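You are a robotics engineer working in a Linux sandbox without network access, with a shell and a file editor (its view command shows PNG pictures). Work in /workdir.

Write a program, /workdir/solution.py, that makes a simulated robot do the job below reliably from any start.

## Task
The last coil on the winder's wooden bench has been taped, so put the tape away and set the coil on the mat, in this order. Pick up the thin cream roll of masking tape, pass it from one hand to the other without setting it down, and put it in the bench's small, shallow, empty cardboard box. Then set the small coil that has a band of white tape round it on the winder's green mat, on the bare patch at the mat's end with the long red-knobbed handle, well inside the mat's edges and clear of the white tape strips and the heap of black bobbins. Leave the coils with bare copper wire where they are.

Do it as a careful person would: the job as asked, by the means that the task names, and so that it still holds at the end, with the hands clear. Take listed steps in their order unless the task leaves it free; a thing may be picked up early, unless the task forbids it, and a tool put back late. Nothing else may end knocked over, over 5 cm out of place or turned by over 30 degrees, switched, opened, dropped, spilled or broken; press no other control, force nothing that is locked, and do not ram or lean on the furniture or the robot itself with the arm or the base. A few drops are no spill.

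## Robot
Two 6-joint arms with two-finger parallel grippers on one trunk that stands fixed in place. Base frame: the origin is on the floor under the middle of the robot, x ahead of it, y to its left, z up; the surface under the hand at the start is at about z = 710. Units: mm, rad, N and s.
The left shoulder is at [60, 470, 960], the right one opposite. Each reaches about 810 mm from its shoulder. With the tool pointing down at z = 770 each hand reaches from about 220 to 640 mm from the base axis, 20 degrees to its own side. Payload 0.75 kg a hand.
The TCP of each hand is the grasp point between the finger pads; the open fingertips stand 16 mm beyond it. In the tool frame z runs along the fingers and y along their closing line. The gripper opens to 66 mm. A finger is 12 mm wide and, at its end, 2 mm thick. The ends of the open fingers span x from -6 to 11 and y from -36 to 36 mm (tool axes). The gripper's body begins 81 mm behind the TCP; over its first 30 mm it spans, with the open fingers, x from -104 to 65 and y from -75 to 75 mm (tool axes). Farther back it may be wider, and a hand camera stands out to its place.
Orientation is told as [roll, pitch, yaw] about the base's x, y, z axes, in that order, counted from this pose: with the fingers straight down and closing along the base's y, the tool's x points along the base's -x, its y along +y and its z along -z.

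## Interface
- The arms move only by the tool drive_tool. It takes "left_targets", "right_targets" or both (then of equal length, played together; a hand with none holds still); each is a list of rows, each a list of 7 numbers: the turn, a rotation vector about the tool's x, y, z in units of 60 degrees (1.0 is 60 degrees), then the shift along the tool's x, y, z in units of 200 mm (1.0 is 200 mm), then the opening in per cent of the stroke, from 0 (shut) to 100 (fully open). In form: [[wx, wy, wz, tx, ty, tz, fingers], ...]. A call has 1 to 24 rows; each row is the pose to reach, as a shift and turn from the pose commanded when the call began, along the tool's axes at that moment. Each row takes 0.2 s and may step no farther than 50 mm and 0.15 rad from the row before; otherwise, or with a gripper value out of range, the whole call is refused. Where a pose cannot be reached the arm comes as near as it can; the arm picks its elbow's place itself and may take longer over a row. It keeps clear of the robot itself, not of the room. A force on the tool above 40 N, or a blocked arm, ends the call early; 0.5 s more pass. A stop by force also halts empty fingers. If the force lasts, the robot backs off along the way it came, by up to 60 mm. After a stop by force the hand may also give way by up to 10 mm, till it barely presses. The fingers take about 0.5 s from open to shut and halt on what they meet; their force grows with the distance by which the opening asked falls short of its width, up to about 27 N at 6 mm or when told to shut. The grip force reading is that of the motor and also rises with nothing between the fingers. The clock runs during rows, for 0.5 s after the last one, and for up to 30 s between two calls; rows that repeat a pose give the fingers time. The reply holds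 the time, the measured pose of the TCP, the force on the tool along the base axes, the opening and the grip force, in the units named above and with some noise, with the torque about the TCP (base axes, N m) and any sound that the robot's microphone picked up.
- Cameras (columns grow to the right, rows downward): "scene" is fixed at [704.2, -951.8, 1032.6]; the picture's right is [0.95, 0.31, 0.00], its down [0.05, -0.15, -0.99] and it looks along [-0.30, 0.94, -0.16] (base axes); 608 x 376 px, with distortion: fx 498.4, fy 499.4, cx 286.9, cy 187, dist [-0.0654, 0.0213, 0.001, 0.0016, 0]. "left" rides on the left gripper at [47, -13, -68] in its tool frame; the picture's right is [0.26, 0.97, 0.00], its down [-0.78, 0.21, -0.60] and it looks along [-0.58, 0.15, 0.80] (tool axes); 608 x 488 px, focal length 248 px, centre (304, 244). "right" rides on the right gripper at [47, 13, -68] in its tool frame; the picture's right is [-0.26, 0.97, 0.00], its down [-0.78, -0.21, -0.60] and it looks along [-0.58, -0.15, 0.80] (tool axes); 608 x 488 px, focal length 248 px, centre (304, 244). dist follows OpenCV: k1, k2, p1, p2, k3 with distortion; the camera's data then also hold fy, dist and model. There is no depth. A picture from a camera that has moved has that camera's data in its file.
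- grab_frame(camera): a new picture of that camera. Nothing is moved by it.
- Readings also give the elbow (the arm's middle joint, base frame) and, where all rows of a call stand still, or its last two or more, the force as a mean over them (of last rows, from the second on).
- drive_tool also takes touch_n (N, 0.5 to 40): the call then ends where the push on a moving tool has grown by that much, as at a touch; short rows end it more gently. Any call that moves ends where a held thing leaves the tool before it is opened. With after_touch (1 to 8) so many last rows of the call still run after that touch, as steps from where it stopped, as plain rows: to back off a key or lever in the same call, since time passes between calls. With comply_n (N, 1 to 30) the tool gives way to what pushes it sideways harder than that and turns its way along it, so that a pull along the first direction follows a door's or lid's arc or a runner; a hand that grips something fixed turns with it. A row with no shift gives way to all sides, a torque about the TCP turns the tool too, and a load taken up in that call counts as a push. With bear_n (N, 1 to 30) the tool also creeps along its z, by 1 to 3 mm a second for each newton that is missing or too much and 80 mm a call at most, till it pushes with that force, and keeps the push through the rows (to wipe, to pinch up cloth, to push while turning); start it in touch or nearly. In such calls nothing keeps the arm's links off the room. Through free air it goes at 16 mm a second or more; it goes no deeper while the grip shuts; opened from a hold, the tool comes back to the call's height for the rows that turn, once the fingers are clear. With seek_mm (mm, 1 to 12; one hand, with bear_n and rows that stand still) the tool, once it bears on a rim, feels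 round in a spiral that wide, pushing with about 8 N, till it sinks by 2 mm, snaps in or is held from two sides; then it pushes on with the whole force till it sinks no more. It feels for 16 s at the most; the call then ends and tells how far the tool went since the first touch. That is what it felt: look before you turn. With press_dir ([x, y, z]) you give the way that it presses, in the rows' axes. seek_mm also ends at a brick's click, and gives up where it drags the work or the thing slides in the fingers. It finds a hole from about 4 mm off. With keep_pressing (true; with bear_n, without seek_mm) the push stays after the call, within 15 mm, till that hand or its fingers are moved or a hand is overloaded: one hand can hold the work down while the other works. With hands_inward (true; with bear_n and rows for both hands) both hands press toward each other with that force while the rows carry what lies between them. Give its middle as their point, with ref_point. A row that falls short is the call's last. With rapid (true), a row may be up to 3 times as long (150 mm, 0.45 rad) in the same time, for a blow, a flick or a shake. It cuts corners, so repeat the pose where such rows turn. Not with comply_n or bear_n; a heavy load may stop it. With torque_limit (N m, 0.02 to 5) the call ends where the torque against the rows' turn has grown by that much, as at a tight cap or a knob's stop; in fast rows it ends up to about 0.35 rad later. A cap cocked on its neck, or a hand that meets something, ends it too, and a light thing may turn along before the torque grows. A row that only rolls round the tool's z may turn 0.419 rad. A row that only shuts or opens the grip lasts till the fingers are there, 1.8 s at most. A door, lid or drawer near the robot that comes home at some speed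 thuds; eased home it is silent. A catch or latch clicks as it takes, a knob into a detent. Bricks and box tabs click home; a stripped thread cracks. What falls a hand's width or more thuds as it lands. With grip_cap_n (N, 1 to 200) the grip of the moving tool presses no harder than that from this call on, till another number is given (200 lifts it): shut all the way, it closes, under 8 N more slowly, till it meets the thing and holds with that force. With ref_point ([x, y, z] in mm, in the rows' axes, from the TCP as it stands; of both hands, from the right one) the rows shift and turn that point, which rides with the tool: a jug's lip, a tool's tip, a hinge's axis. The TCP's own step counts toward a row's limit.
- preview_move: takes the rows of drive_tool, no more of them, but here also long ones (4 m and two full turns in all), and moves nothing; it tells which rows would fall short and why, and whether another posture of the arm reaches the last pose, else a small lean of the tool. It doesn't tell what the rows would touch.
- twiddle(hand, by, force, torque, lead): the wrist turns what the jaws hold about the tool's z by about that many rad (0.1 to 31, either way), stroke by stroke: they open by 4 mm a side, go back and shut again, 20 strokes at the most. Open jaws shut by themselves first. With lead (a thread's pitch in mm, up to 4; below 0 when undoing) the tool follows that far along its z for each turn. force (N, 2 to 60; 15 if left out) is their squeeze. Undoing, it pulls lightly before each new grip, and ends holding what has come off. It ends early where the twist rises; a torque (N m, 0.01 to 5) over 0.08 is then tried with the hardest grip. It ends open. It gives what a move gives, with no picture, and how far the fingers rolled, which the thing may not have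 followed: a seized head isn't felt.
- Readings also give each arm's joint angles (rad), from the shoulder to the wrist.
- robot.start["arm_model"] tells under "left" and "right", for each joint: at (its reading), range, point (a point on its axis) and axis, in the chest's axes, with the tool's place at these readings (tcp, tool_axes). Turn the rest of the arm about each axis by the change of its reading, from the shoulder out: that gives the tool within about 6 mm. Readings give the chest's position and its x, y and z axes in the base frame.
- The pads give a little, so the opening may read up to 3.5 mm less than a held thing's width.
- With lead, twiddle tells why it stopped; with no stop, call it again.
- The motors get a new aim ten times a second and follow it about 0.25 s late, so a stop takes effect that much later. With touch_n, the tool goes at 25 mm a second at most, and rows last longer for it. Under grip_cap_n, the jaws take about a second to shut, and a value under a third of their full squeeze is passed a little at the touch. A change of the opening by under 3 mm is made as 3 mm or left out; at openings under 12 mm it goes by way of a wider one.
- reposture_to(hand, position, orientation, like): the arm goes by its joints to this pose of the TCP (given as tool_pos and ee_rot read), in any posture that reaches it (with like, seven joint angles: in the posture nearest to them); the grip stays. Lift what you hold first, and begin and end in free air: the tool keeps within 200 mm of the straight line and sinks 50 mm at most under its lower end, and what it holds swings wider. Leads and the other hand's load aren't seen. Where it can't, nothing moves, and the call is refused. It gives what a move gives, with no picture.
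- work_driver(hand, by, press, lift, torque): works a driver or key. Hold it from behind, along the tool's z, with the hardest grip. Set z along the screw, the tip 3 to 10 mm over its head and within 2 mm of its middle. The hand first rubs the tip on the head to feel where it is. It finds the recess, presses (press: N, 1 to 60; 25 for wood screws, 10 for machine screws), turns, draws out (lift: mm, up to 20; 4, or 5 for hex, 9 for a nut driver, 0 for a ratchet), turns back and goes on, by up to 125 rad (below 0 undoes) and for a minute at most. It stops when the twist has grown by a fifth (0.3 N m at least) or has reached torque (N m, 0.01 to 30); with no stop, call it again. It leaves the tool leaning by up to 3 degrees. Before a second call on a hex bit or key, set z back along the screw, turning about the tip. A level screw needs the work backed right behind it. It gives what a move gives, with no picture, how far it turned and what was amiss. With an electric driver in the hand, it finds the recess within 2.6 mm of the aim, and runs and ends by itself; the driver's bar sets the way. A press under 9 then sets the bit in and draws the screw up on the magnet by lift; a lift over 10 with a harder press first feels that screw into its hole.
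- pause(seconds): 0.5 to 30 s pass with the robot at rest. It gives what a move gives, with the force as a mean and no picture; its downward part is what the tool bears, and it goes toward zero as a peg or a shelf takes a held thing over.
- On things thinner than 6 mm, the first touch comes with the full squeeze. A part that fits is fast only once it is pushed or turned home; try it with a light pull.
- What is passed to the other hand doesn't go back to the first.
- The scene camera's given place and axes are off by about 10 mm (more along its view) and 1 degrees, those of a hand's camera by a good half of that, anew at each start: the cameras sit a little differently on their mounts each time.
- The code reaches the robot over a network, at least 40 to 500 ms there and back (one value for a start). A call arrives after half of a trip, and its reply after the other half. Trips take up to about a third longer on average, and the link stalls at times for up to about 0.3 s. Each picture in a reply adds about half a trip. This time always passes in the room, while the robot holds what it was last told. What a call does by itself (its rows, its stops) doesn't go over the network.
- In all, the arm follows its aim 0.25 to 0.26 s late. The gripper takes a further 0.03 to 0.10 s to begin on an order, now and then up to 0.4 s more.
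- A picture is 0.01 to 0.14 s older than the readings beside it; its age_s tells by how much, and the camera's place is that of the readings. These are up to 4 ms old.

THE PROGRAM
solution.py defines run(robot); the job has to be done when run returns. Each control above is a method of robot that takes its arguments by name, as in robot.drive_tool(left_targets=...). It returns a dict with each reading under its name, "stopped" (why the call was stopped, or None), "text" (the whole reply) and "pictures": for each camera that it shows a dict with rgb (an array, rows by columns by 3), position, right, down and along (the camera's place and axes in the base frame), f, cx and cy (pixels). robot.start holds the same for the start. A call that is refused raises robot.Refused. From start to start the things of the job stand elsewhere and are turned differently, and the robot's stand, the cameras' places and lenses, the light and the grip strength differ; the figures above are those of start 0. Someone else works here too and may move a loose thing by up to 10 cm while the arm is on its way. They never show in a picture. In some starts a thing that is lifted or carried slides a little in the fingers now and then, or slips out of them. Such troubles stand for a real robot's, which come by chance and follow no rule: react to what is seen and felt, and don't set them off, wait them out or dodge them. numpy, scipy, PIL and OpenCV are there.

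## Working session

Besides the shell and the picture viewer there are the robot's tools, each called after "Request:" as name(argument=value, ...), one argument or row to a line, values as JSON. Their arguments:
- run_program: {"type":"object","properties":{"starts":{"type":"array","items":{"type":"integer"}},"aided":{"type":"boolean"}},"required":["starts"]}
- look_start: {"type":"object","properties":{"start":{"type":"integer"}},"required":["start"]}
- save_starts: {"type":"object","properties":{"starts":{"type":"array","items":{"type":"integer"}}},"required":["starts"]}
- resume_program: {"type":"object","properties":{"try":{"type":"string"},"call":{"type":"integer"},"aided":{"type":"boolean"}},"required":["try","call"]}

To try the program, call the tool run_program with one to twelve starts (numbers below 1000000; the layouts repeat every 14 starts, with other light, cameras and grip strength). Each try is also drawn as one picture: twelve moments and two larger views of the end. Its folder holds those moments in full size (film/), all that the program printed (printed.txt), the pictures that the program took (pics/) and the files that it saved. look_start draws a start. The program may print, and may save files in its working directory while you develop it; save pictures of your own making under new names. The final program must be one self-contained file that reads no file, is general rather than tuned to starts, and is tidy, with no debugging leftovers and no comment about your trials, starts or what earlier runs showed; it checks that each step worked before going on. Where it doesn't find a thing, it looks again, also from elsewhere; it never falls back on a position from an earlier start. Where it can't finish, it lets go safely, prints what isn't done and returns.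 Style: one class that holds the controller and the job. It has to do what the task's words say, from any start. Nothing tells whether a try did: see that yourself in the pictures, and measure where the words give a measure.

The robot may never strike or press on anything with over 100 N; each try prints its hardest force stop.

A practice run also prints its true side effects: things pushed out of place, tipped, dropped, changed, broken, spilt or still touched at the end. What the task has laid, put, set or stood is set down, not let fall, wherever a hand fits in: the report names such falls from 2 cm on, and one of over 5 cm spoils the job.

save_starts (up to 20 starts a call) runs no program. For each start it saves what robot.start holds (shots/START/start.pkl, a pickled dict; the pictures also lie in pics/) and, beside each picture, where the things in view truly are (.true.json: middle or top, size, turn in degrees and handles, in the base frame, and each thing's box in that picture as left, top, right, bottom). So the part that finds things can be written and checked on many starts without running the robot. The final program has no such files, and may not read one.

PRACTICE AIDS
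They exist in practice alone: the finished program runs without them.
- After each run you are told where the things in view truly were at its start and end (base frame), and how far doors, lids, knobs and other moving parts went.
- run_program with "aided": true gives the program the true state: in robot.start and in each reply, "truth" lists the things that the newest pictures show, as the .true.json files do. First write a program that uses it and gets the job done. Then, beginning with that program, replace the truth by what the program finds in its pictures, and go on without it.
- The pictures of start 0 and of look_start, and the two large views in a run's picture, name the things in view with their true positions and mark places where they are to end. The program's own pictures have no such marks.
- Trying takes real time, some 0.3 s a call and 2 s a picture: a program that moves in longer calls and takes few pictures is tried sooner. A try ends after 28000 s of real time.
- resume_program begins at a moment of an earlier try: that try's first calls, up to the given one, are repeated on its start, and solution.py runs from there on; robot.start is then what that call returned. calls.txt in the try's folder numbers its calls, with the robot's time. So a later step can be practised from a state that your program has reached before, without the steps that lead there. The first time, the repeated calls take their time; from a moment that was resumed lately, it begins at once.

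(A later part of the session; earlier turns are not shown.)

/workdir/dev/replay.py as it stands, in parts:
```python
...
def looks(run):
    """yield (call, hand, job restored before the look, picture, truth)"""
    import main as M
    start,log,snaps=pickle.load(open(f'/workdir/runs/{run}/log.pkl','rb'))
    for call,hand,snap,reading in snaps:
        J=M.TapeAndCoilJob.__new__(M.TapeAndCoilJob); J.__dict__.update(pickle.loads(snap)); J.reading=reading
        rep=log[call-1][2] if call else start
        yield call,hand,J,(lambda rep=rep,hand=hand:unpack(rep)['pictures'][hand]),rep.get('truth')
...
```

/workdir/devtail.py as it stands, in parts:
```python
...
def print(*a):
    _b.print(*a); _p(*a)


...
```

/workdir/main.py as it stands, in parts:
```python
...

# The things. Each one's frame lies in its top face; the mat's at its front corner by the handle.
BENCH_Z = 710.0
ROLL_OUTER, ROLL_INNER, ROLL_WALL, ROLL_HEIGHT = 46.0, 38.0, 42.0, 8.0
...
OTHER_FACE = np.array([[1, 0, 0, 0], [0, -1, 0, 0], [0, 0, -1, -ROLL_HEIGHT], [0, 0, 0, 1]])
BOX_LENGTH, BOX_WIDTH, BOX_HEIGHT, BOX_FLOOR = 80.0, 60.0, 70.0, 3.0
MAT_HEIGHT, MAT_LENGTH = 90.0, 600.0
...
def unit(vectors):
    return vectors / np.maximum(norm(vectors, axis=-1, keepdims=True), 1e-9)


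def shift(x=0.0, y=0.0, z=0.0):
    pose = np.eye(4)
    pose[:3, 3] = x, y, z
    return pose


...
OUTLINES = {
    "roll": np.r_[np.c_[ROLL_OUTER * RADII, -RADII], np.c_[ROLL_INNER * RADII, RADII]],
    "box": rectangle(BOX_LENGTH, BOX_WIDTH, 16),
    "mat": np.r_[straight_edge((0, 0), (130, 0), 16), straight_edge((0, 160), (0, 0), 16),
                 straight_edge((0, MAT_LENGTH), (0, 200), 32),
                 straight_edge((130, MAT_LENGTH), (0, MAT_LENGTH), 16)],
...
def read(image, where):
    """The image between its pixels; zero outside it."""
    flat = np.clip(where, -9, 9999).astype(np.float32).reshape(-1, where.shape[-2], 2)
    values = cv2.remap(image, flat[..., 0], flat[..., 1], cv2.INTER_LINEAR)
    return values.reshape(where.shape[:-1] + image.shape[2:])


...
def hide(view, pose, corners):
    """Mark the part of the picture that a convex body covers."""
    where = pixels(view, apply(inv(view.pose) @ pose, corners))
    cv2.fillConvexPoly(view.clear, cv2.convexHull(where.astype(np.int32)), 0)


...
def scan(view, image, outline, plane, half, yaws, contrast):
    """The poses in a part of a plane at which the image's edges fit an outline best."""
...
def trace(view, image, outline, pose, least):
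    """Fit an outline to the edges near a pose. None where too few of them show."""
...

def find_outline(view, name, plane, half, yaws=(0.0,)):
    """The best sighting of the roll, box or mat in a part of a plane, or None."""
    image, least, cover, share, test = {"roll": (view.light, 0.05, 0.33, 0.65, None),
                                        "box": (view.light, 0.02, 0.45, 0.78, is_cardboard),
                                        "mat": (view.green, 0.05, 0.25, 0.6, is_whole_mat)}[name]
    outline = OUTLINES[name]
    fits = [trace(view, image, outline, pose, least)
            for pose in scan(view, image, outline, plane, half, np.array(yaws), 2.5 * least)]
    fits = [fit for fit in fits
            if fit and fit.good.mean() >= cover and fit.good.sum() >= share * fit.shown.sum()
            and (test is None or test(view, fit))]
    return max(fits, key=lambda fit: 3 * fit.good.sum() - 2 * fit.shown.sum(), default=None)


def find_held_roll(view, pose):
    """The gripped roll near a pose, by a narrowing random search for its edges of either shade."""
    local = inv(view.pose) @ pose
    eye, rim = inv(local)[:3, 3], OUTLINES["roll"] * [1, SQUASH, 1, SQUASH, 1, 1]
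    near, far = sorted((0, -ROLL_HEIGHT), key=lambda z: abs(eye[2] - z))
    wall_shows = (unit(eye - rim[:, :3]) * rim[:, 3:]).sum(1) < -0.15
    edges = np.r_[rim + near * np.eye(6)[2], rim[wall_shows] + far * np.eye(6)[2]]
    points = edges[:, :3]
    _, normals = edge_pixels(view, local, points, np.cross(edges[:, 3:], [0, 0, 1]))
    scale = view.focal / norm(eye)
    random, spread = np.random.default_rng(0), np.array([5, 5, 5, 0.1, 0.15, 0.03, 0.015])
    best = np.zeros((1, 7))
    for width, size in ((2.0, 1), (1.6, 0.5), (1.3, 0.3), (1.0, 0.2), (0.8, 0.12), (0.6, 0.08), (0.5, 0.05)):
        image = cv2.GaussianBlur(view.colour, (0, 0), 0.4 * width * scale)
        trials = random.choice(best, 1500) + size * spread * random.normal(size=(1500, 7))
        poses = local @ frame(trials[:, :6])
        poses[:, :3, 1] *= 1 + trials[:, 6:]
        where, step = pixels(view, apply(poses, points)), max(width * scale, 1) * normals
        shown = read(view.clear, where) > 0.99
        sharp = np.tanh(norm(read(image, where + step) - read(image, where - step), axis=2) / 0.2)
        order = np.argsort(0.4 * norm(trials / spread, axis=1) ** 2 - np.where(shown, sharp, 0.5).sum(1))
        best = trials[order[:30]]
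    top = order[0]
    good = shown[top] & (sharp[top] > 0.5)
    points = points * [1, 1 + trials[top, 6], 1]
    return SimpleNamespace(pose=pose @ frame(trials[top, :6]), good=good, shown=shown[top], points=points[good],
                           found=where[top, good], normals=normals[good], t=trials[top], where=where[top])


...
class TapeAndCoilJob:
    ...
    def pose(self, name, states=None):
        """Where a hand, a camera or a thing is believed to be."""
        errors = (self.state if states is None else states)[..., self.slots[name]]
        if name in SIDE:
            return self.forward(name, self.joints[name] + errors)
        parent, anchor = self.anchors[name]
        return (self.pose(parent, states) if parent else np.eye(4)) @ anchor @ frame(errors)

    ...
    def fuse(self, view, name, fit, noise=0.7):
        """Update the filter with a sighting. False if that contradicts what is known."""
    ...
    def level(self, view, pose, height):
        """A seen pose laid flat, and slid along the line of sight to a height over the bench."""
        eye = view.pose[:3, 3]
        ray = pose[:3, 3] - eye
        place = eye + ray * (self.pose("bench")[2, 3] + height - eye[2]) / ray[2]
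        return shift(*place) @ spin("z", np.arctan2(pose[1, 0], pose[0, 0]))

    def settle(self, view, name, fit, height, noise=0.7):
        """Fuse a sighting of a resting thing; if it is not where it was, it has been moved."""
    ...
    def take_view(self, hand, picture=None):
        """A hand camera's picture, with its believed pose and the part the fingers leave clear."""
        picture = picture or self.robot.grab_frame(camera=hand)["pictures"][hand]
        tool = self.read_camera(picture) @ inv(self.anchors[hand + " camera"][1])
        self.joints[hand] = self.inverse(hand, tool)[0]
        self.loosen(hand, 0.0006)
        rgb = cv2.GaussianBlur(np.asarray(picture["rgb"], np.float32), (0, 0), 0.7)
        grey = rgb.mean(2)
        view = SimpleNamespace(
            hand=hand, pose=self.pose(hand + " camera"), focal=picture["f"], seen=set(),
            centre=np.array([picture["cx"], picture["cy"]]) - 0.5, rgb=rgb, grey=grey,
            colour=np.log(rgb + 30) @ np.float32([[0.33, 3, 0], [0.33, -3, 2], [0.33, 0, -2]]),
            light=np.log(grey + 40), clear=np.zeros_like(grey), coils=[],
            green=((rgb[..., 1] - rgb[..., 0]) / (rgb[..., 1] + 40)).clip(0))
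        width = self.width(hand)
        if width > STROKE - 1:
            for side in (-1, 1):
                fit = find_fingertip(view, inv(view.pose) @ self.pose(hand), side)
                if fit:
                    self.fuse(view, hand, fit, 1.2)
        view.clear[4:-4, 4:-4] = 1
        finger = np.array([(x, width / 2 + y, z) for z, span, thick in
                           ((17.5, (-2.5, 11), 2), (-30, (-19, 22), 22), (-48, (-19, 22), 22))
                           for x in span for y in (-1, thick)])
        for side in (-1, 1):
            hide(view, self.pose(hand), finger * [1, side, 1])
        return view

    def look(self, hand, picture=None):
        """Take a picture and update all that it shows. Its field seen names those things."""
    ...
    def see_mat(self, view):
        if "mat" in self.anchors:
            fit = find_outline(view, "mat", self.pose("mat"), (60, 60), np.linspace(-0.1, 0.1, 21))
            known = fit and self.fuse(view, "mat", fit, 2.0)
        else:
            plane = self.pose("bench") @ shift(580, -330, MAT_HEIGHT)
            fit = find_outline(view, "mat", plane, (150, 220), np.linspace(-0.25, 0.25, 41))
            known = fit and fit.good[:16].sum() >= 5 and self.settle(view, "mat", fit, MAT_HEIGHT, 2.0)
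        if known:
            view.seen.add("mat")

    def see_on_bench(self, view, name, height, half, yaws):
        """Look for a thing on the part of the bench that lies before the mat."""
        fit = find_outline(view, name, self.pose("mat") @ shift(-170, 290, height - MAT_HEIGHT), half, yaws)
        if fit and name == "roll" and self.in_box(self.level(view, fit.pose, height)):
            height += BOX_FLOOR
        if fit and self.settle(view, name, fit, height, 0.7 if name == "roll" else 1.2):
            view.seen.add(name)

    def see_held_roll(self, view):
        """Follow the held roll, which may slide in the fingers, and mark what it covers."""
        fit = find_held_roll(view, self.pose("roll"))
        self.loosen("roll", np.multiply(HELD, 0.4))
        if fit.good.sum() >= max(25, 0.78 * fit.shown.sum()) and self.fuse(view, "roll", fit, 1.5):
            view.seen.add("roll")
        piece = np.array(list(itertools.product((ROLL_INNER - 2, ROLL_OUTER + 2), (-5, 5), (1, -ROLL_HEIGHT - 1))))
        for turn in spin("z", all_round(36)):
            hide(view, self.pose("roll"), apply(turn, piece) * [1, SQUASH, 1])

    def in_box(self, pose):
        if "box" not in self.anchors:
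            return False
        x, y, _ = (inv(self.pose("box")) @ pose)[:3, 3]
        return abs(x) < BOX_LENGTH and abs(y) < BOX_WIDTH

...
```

View /workdir/pics/a.png

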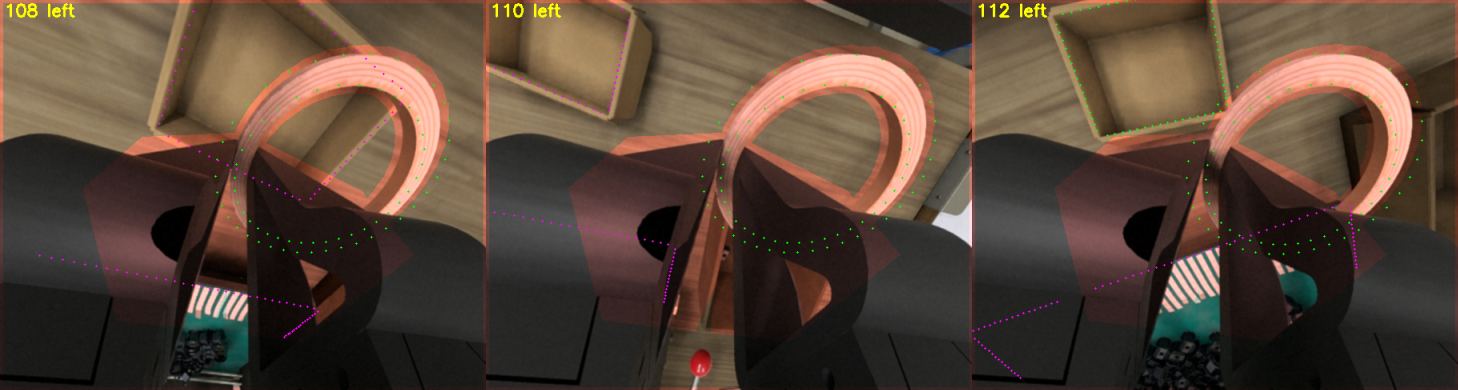

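```bash
cd /workdir && grep -h look runs/010_start3/printed.txt | head -15 | sed 's/ held.*//; s/ c\[.*//'; python - <<'EOF'
s=open('/workdir/main.py').read()
old=s[s.index("        finger = np.array([(x, width / 2"):s.index("        return view\n\n    def look(")]
new='''        for side, part in itertools.product((-1, 1), FINGER_PARTS):
            corners = [(x, side * (width / 2 + y), z) for z, span, thick in part for x in span for y in (-1, thick)]
            hide(view, self.pose(hand), np.array(corners))
'''
s=s.replace(old,new)
s=s.replace('''
# The things. Each''','''FINGER_PARTS = (((17.5, (-2.5, 11), 2), (-30, (-19, 21), 20)),  # Cuts: z, span in x, thickness.
                ((-30, (-19, 21), 24), (-42, (-22, 33), 34), (-64, (-22, 33), 34)))

# The things. Each''')
open('/workdir/main.py','w').write(s)
EOF
python dev/replay.py 010_start3 9 17 30 33 35 108
```

```text
[0 t=0]   look right ['mat', 'roll'] roll[-8.2 16.   1.8] mat[ 1.1 17.5  1.8] z711.8 
[0 t=0]   look left ['box', 'mat', 'roll'] roll[ 1.1 10.   3.4] box[1.1 3.2 3.4] mat[ 2.1 10.   3.4] z713.4 
[5 t=11]   look right ['mat'] roll[-0.6  9.4  2.8] box[-0.3  2.3  2.8] mat[1.9 7.6 2.8] z712.8 
[7 t=17]   look right ['mat', 'roll'] roll[-2.8 -1.9  1.6] box[-1.1 -2.3  1.6] mat[-5.3 -1.6  1.6] z711.6 
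[9 t=23]   look left ['mat'] roll[-3.3 -1.6  1.9] box[-1.3 -1.5  1.9] mat[-5.8 -1.   1.9] z711.9 
[11 t=30]   look left ['box', 'mat', 'roll'] roll[-2.8 -3.1  2.1] box[ 0.3 -1.6  2.1] mat[-6.2 -2.7  2.1] z712.1 
[14 t=42]   look right ['box', 'mat', 'roll'] roll[-4.8 -5.6  1.7] box[170.5  87.    1.6] mat[-9.5 -5.8  1.6] z711.6 
[17 t=48]   look right ['roll'] roll[-4.6 -5.5  0.3] box[170.6  87.3   0.3] mat[-9.  -5.5  0.2] z710.3 
[19 t=52]   look right ['roll'] roll[-4.6 -5.6  0. ] box[170.4  86.6  -0. ] mat[-8.9 -5.6 -0.1] z710.0 
[23 t=61]   look right ['roll'] roll[-10.   -2.9   0.7] box[170.3  86.6  -0. ] mat[-8.9 -5.6 -0.1] z710.0
[30 t=89]   look left ['mat', 'roll'] roll[-8.  -4.7 -2.6]tilt89 box[170.9  86.9   1.3] mat[-9.1 -5.8  1.2] z711.3
[33 t=95]   look left ['mat', 'roll'] roll[-7.7 -4.8 -2.6]tilt89 box[171.   86.8   1.3] mat[-9.1 -5.8  1.3] z711.4
[35 t=99]   look left ['mat', 'roll'] roll[-7.6 -5.7 -2.7]tilt89 box[171.   86.9   1.4] mat[-9.  -5.8  1.4] z711.4
[46 t=136]   look left ['mat', 'roll'] roll[ 3.4 -3.9 -0.2]tilt179 box[170.8  86.8   1.4] mat[-8.9 -5.8  1.3] z711.4
[48 t=143]   look left ['box', 'roll'] roll[-0.7  0.1  1.1]tilt163 box[ 0.3 -1.3  2. ] mat[-9.2 -5.7  1.9] z712.0
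9 left {'mat'}
17 right {'roll'}
30 left {'roll', 'mat'}
33 left {'roll', 'mat'}
35 left {'roll', 'mat'}
108 left {'roll'}
```

View /workdir/pics/a.png

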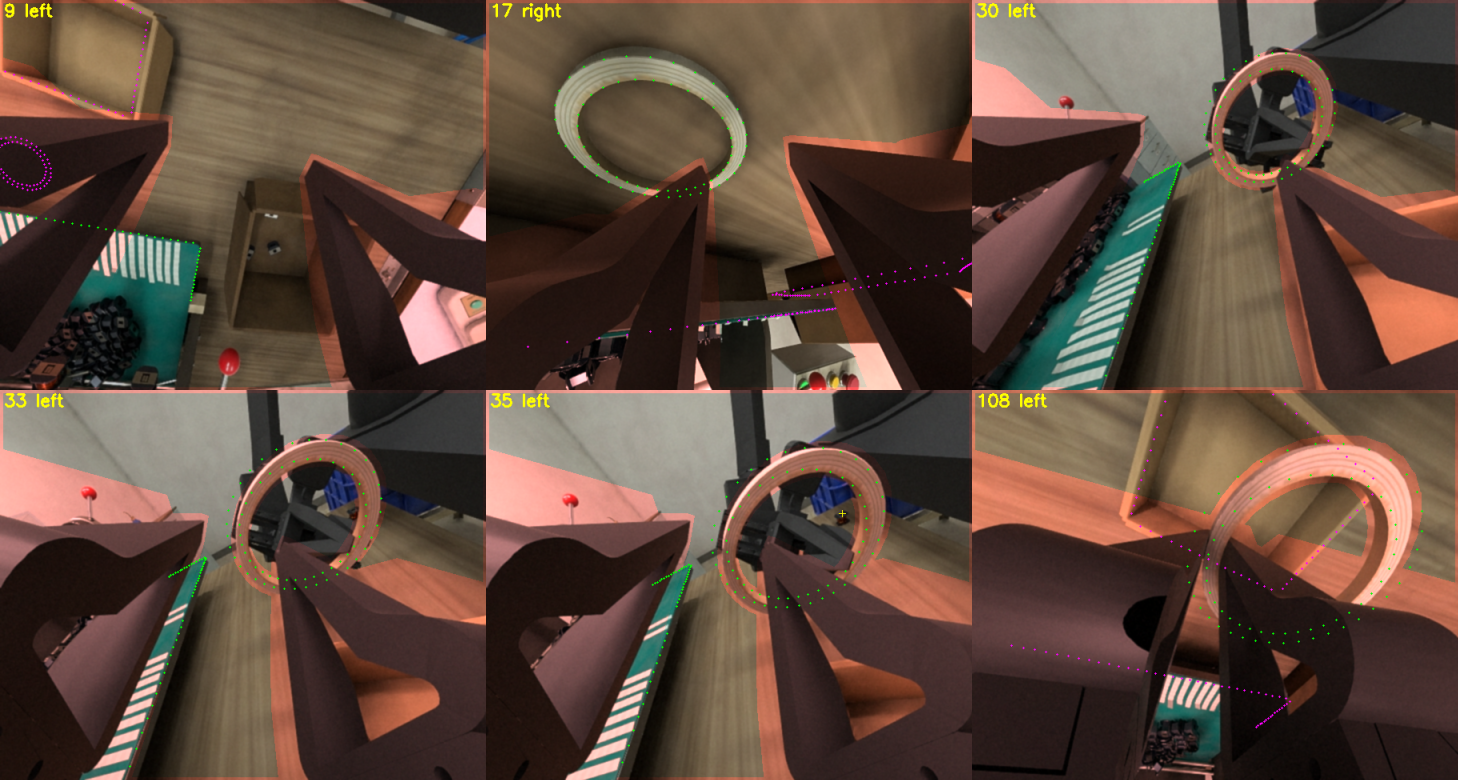

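```bash
cd /workdir && python - <<'EOF'
s=open('/workdir/main.py').read()
s=s.replace("((-30, (-19, 21), 24), (-42, (-22, 33), 34), (-64, (-22, 33), 34))","((-30, (-19, 21), 20), (-42, (-22, 26), 24), (-64, (-22, 26), 24))")
old=s[s.index('def find_outline('):s.index('def find_held_roll(')]
new='''def find_outline(view, name, plane, half, yaws, cover):
    """The best sighting of the roll, box or mat that shows this much of its outline, or None."""
    image, least, share, test = {"roll": (view.light, 0.05, 0.65, None),
                                 "box": (view.light, 0.02, 0.82, is_cardboard),
                                 "mat": (view.green, 0.05, 0.6, is_whole_mat)}[name]
    outline = OUTLINES[name]
    fits = [trace(view, image, outline, pose, least)
            for pose in scan(view, image, outline, plane, half, np.array(yaws), 2.5 * least)]
    fits = [fit for fit in fits
            if fit and fit.good.mean() >= cover and fit.good.sum() >= share * fit.shown.sum()
            and unit((inv(fit.pose) @ view.pose)[:3, 3] - fit.points.mean(0))[2] > 0.4
            and (test is None or test(view, fit))]
    return max(fits, key=lambda fit: 3 * fit.good.sum() - 2 * fit.shown.sum(), default=None)


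'''
s=s.replace(old,new)
s=s.replace("(60, 60), np.linspace(-0.1, 0.1, 21))","(60, 60), np.linspace(-0.1, 0.1, 21), 0.25)").replace("np.linspace(-0.25, 0.25, 41))","np.linspace(-0.25, 0.25, 41), 0.25)")
old=s[s.index('    def see_on_bench('):s.index('    def see_held_roll(')]
new='''    def see_on_bench(self, view, name, height, half, yaws):
        """Look for a thing where it was, then on all of the bench that lies before the mat."""
        noise, cover = {"roll": (0.7, 0.36), "box": (1.2, 0.5)}[name]
        if name in self.anchors:
            fit = find_outline(view, name, self.pose(name), (10, 10), (0.0,), 0.27)
            if fit and self.fuse(view, name, fit, noise):
                view.seen.add(name)
                return
        plane = self.pose("mat") @ shift(-170, 290, height - MAT_HEIGHT)
        fit = find_outline(view, name, plane, half, yaws, cover)
        if fit and name == "roll" and self.in_box(self.level(view, fit.pose, height)):
            height += BOX_FLOOR
        if fit and self.settle(view, name, fit, height, noise):
            view.seen.add(name)

'''
s=s.replace(old,new)
s=s.replace("80.0, 60.0, 70.0, 3.0","80.0, 60.0, 70.0, 4.0")
open('/workdir/main.py','w').write(s)
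EOF
cat > dev/t_all.py <<'EOF'
import sys,time; sys.path[:0]=['dev','.']
from replay import *
import main as M
np.set_printoptions(precision=0)
N={'started masking tape roll':'roll','empty packing box':'box','green mat':'mat'}
for run in sys.argv[1:]:
    o=[]
    for call,hand,J,pic,truth in looks(run.split('/')[-1]):
        if call>80: break
        v=J.look(hand,pic()); t=''.join(sorted(x[0] for x in v.seen))
        for x in truth or []:
            n=N.get(x['name'])
            if n in v.seen:
                e=J.pose(n)[:2,3]-(np.array(x['top'])[:2]-[55,95] if n=='mat' else np.array(x['centre'])[:2])
                if np.linalg.norm(e)>15: t+=f'!{n}{e}'
        o.append(f'{call}{hand[0].upper()}:{t}')
    print(run,*o)
EOF
python dev/t_all.py runs/010_*; cat main.py devtail.py > solution.py
```

```text
runs/010_start0 0R:mr!roll[ 14. -10.] 0L:bmr 5R:mr 7R:bmr 9L:b 11L:b 14R:r 17R:r 19R:r 23R:r 29L:br 32L:br 34L:br 46L:br 48L:r 54L:br 57R: 59R: 61R: 68R:m
runs/010_start1 0R:mr 0L:b 5R:m 7R:mr 9L:b 11L:bm 14R:r 17R:r 19R:r 23R:r 28L:r 31L:r 33L:r 43L:br 45L:r 47L:br 53L:br 56R: 59R: 61R: 67R:
runs/010_start2 0R:mr 0L:bm 5R:m 7R:mr 9L:bm 11L:bmr 14R:r 17R:r 19R:r 23R:r 30L:r 33L:r 35L:r 45L:br 47L:br 53L:br 56R: 59R: 61R: 69R:m
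runs/010_start3 0R:mr!roll[-10.  15.]!mat[-1. 17.] 0L:bmr 5R:m 7R:mr 9L:bm 11L:bmr 14R:r 17R:r 19R:r 23R:r 30L:r 33L:r 35L:mr 46L:r 48L:br 50L:br 52L:r 54L:br 56L:br 58L:br 60L:br 62L:br 64L:br 66L:br 68L:br 70L:br 72L:br 74L:br 76L:br 78L:br 80L:br
```

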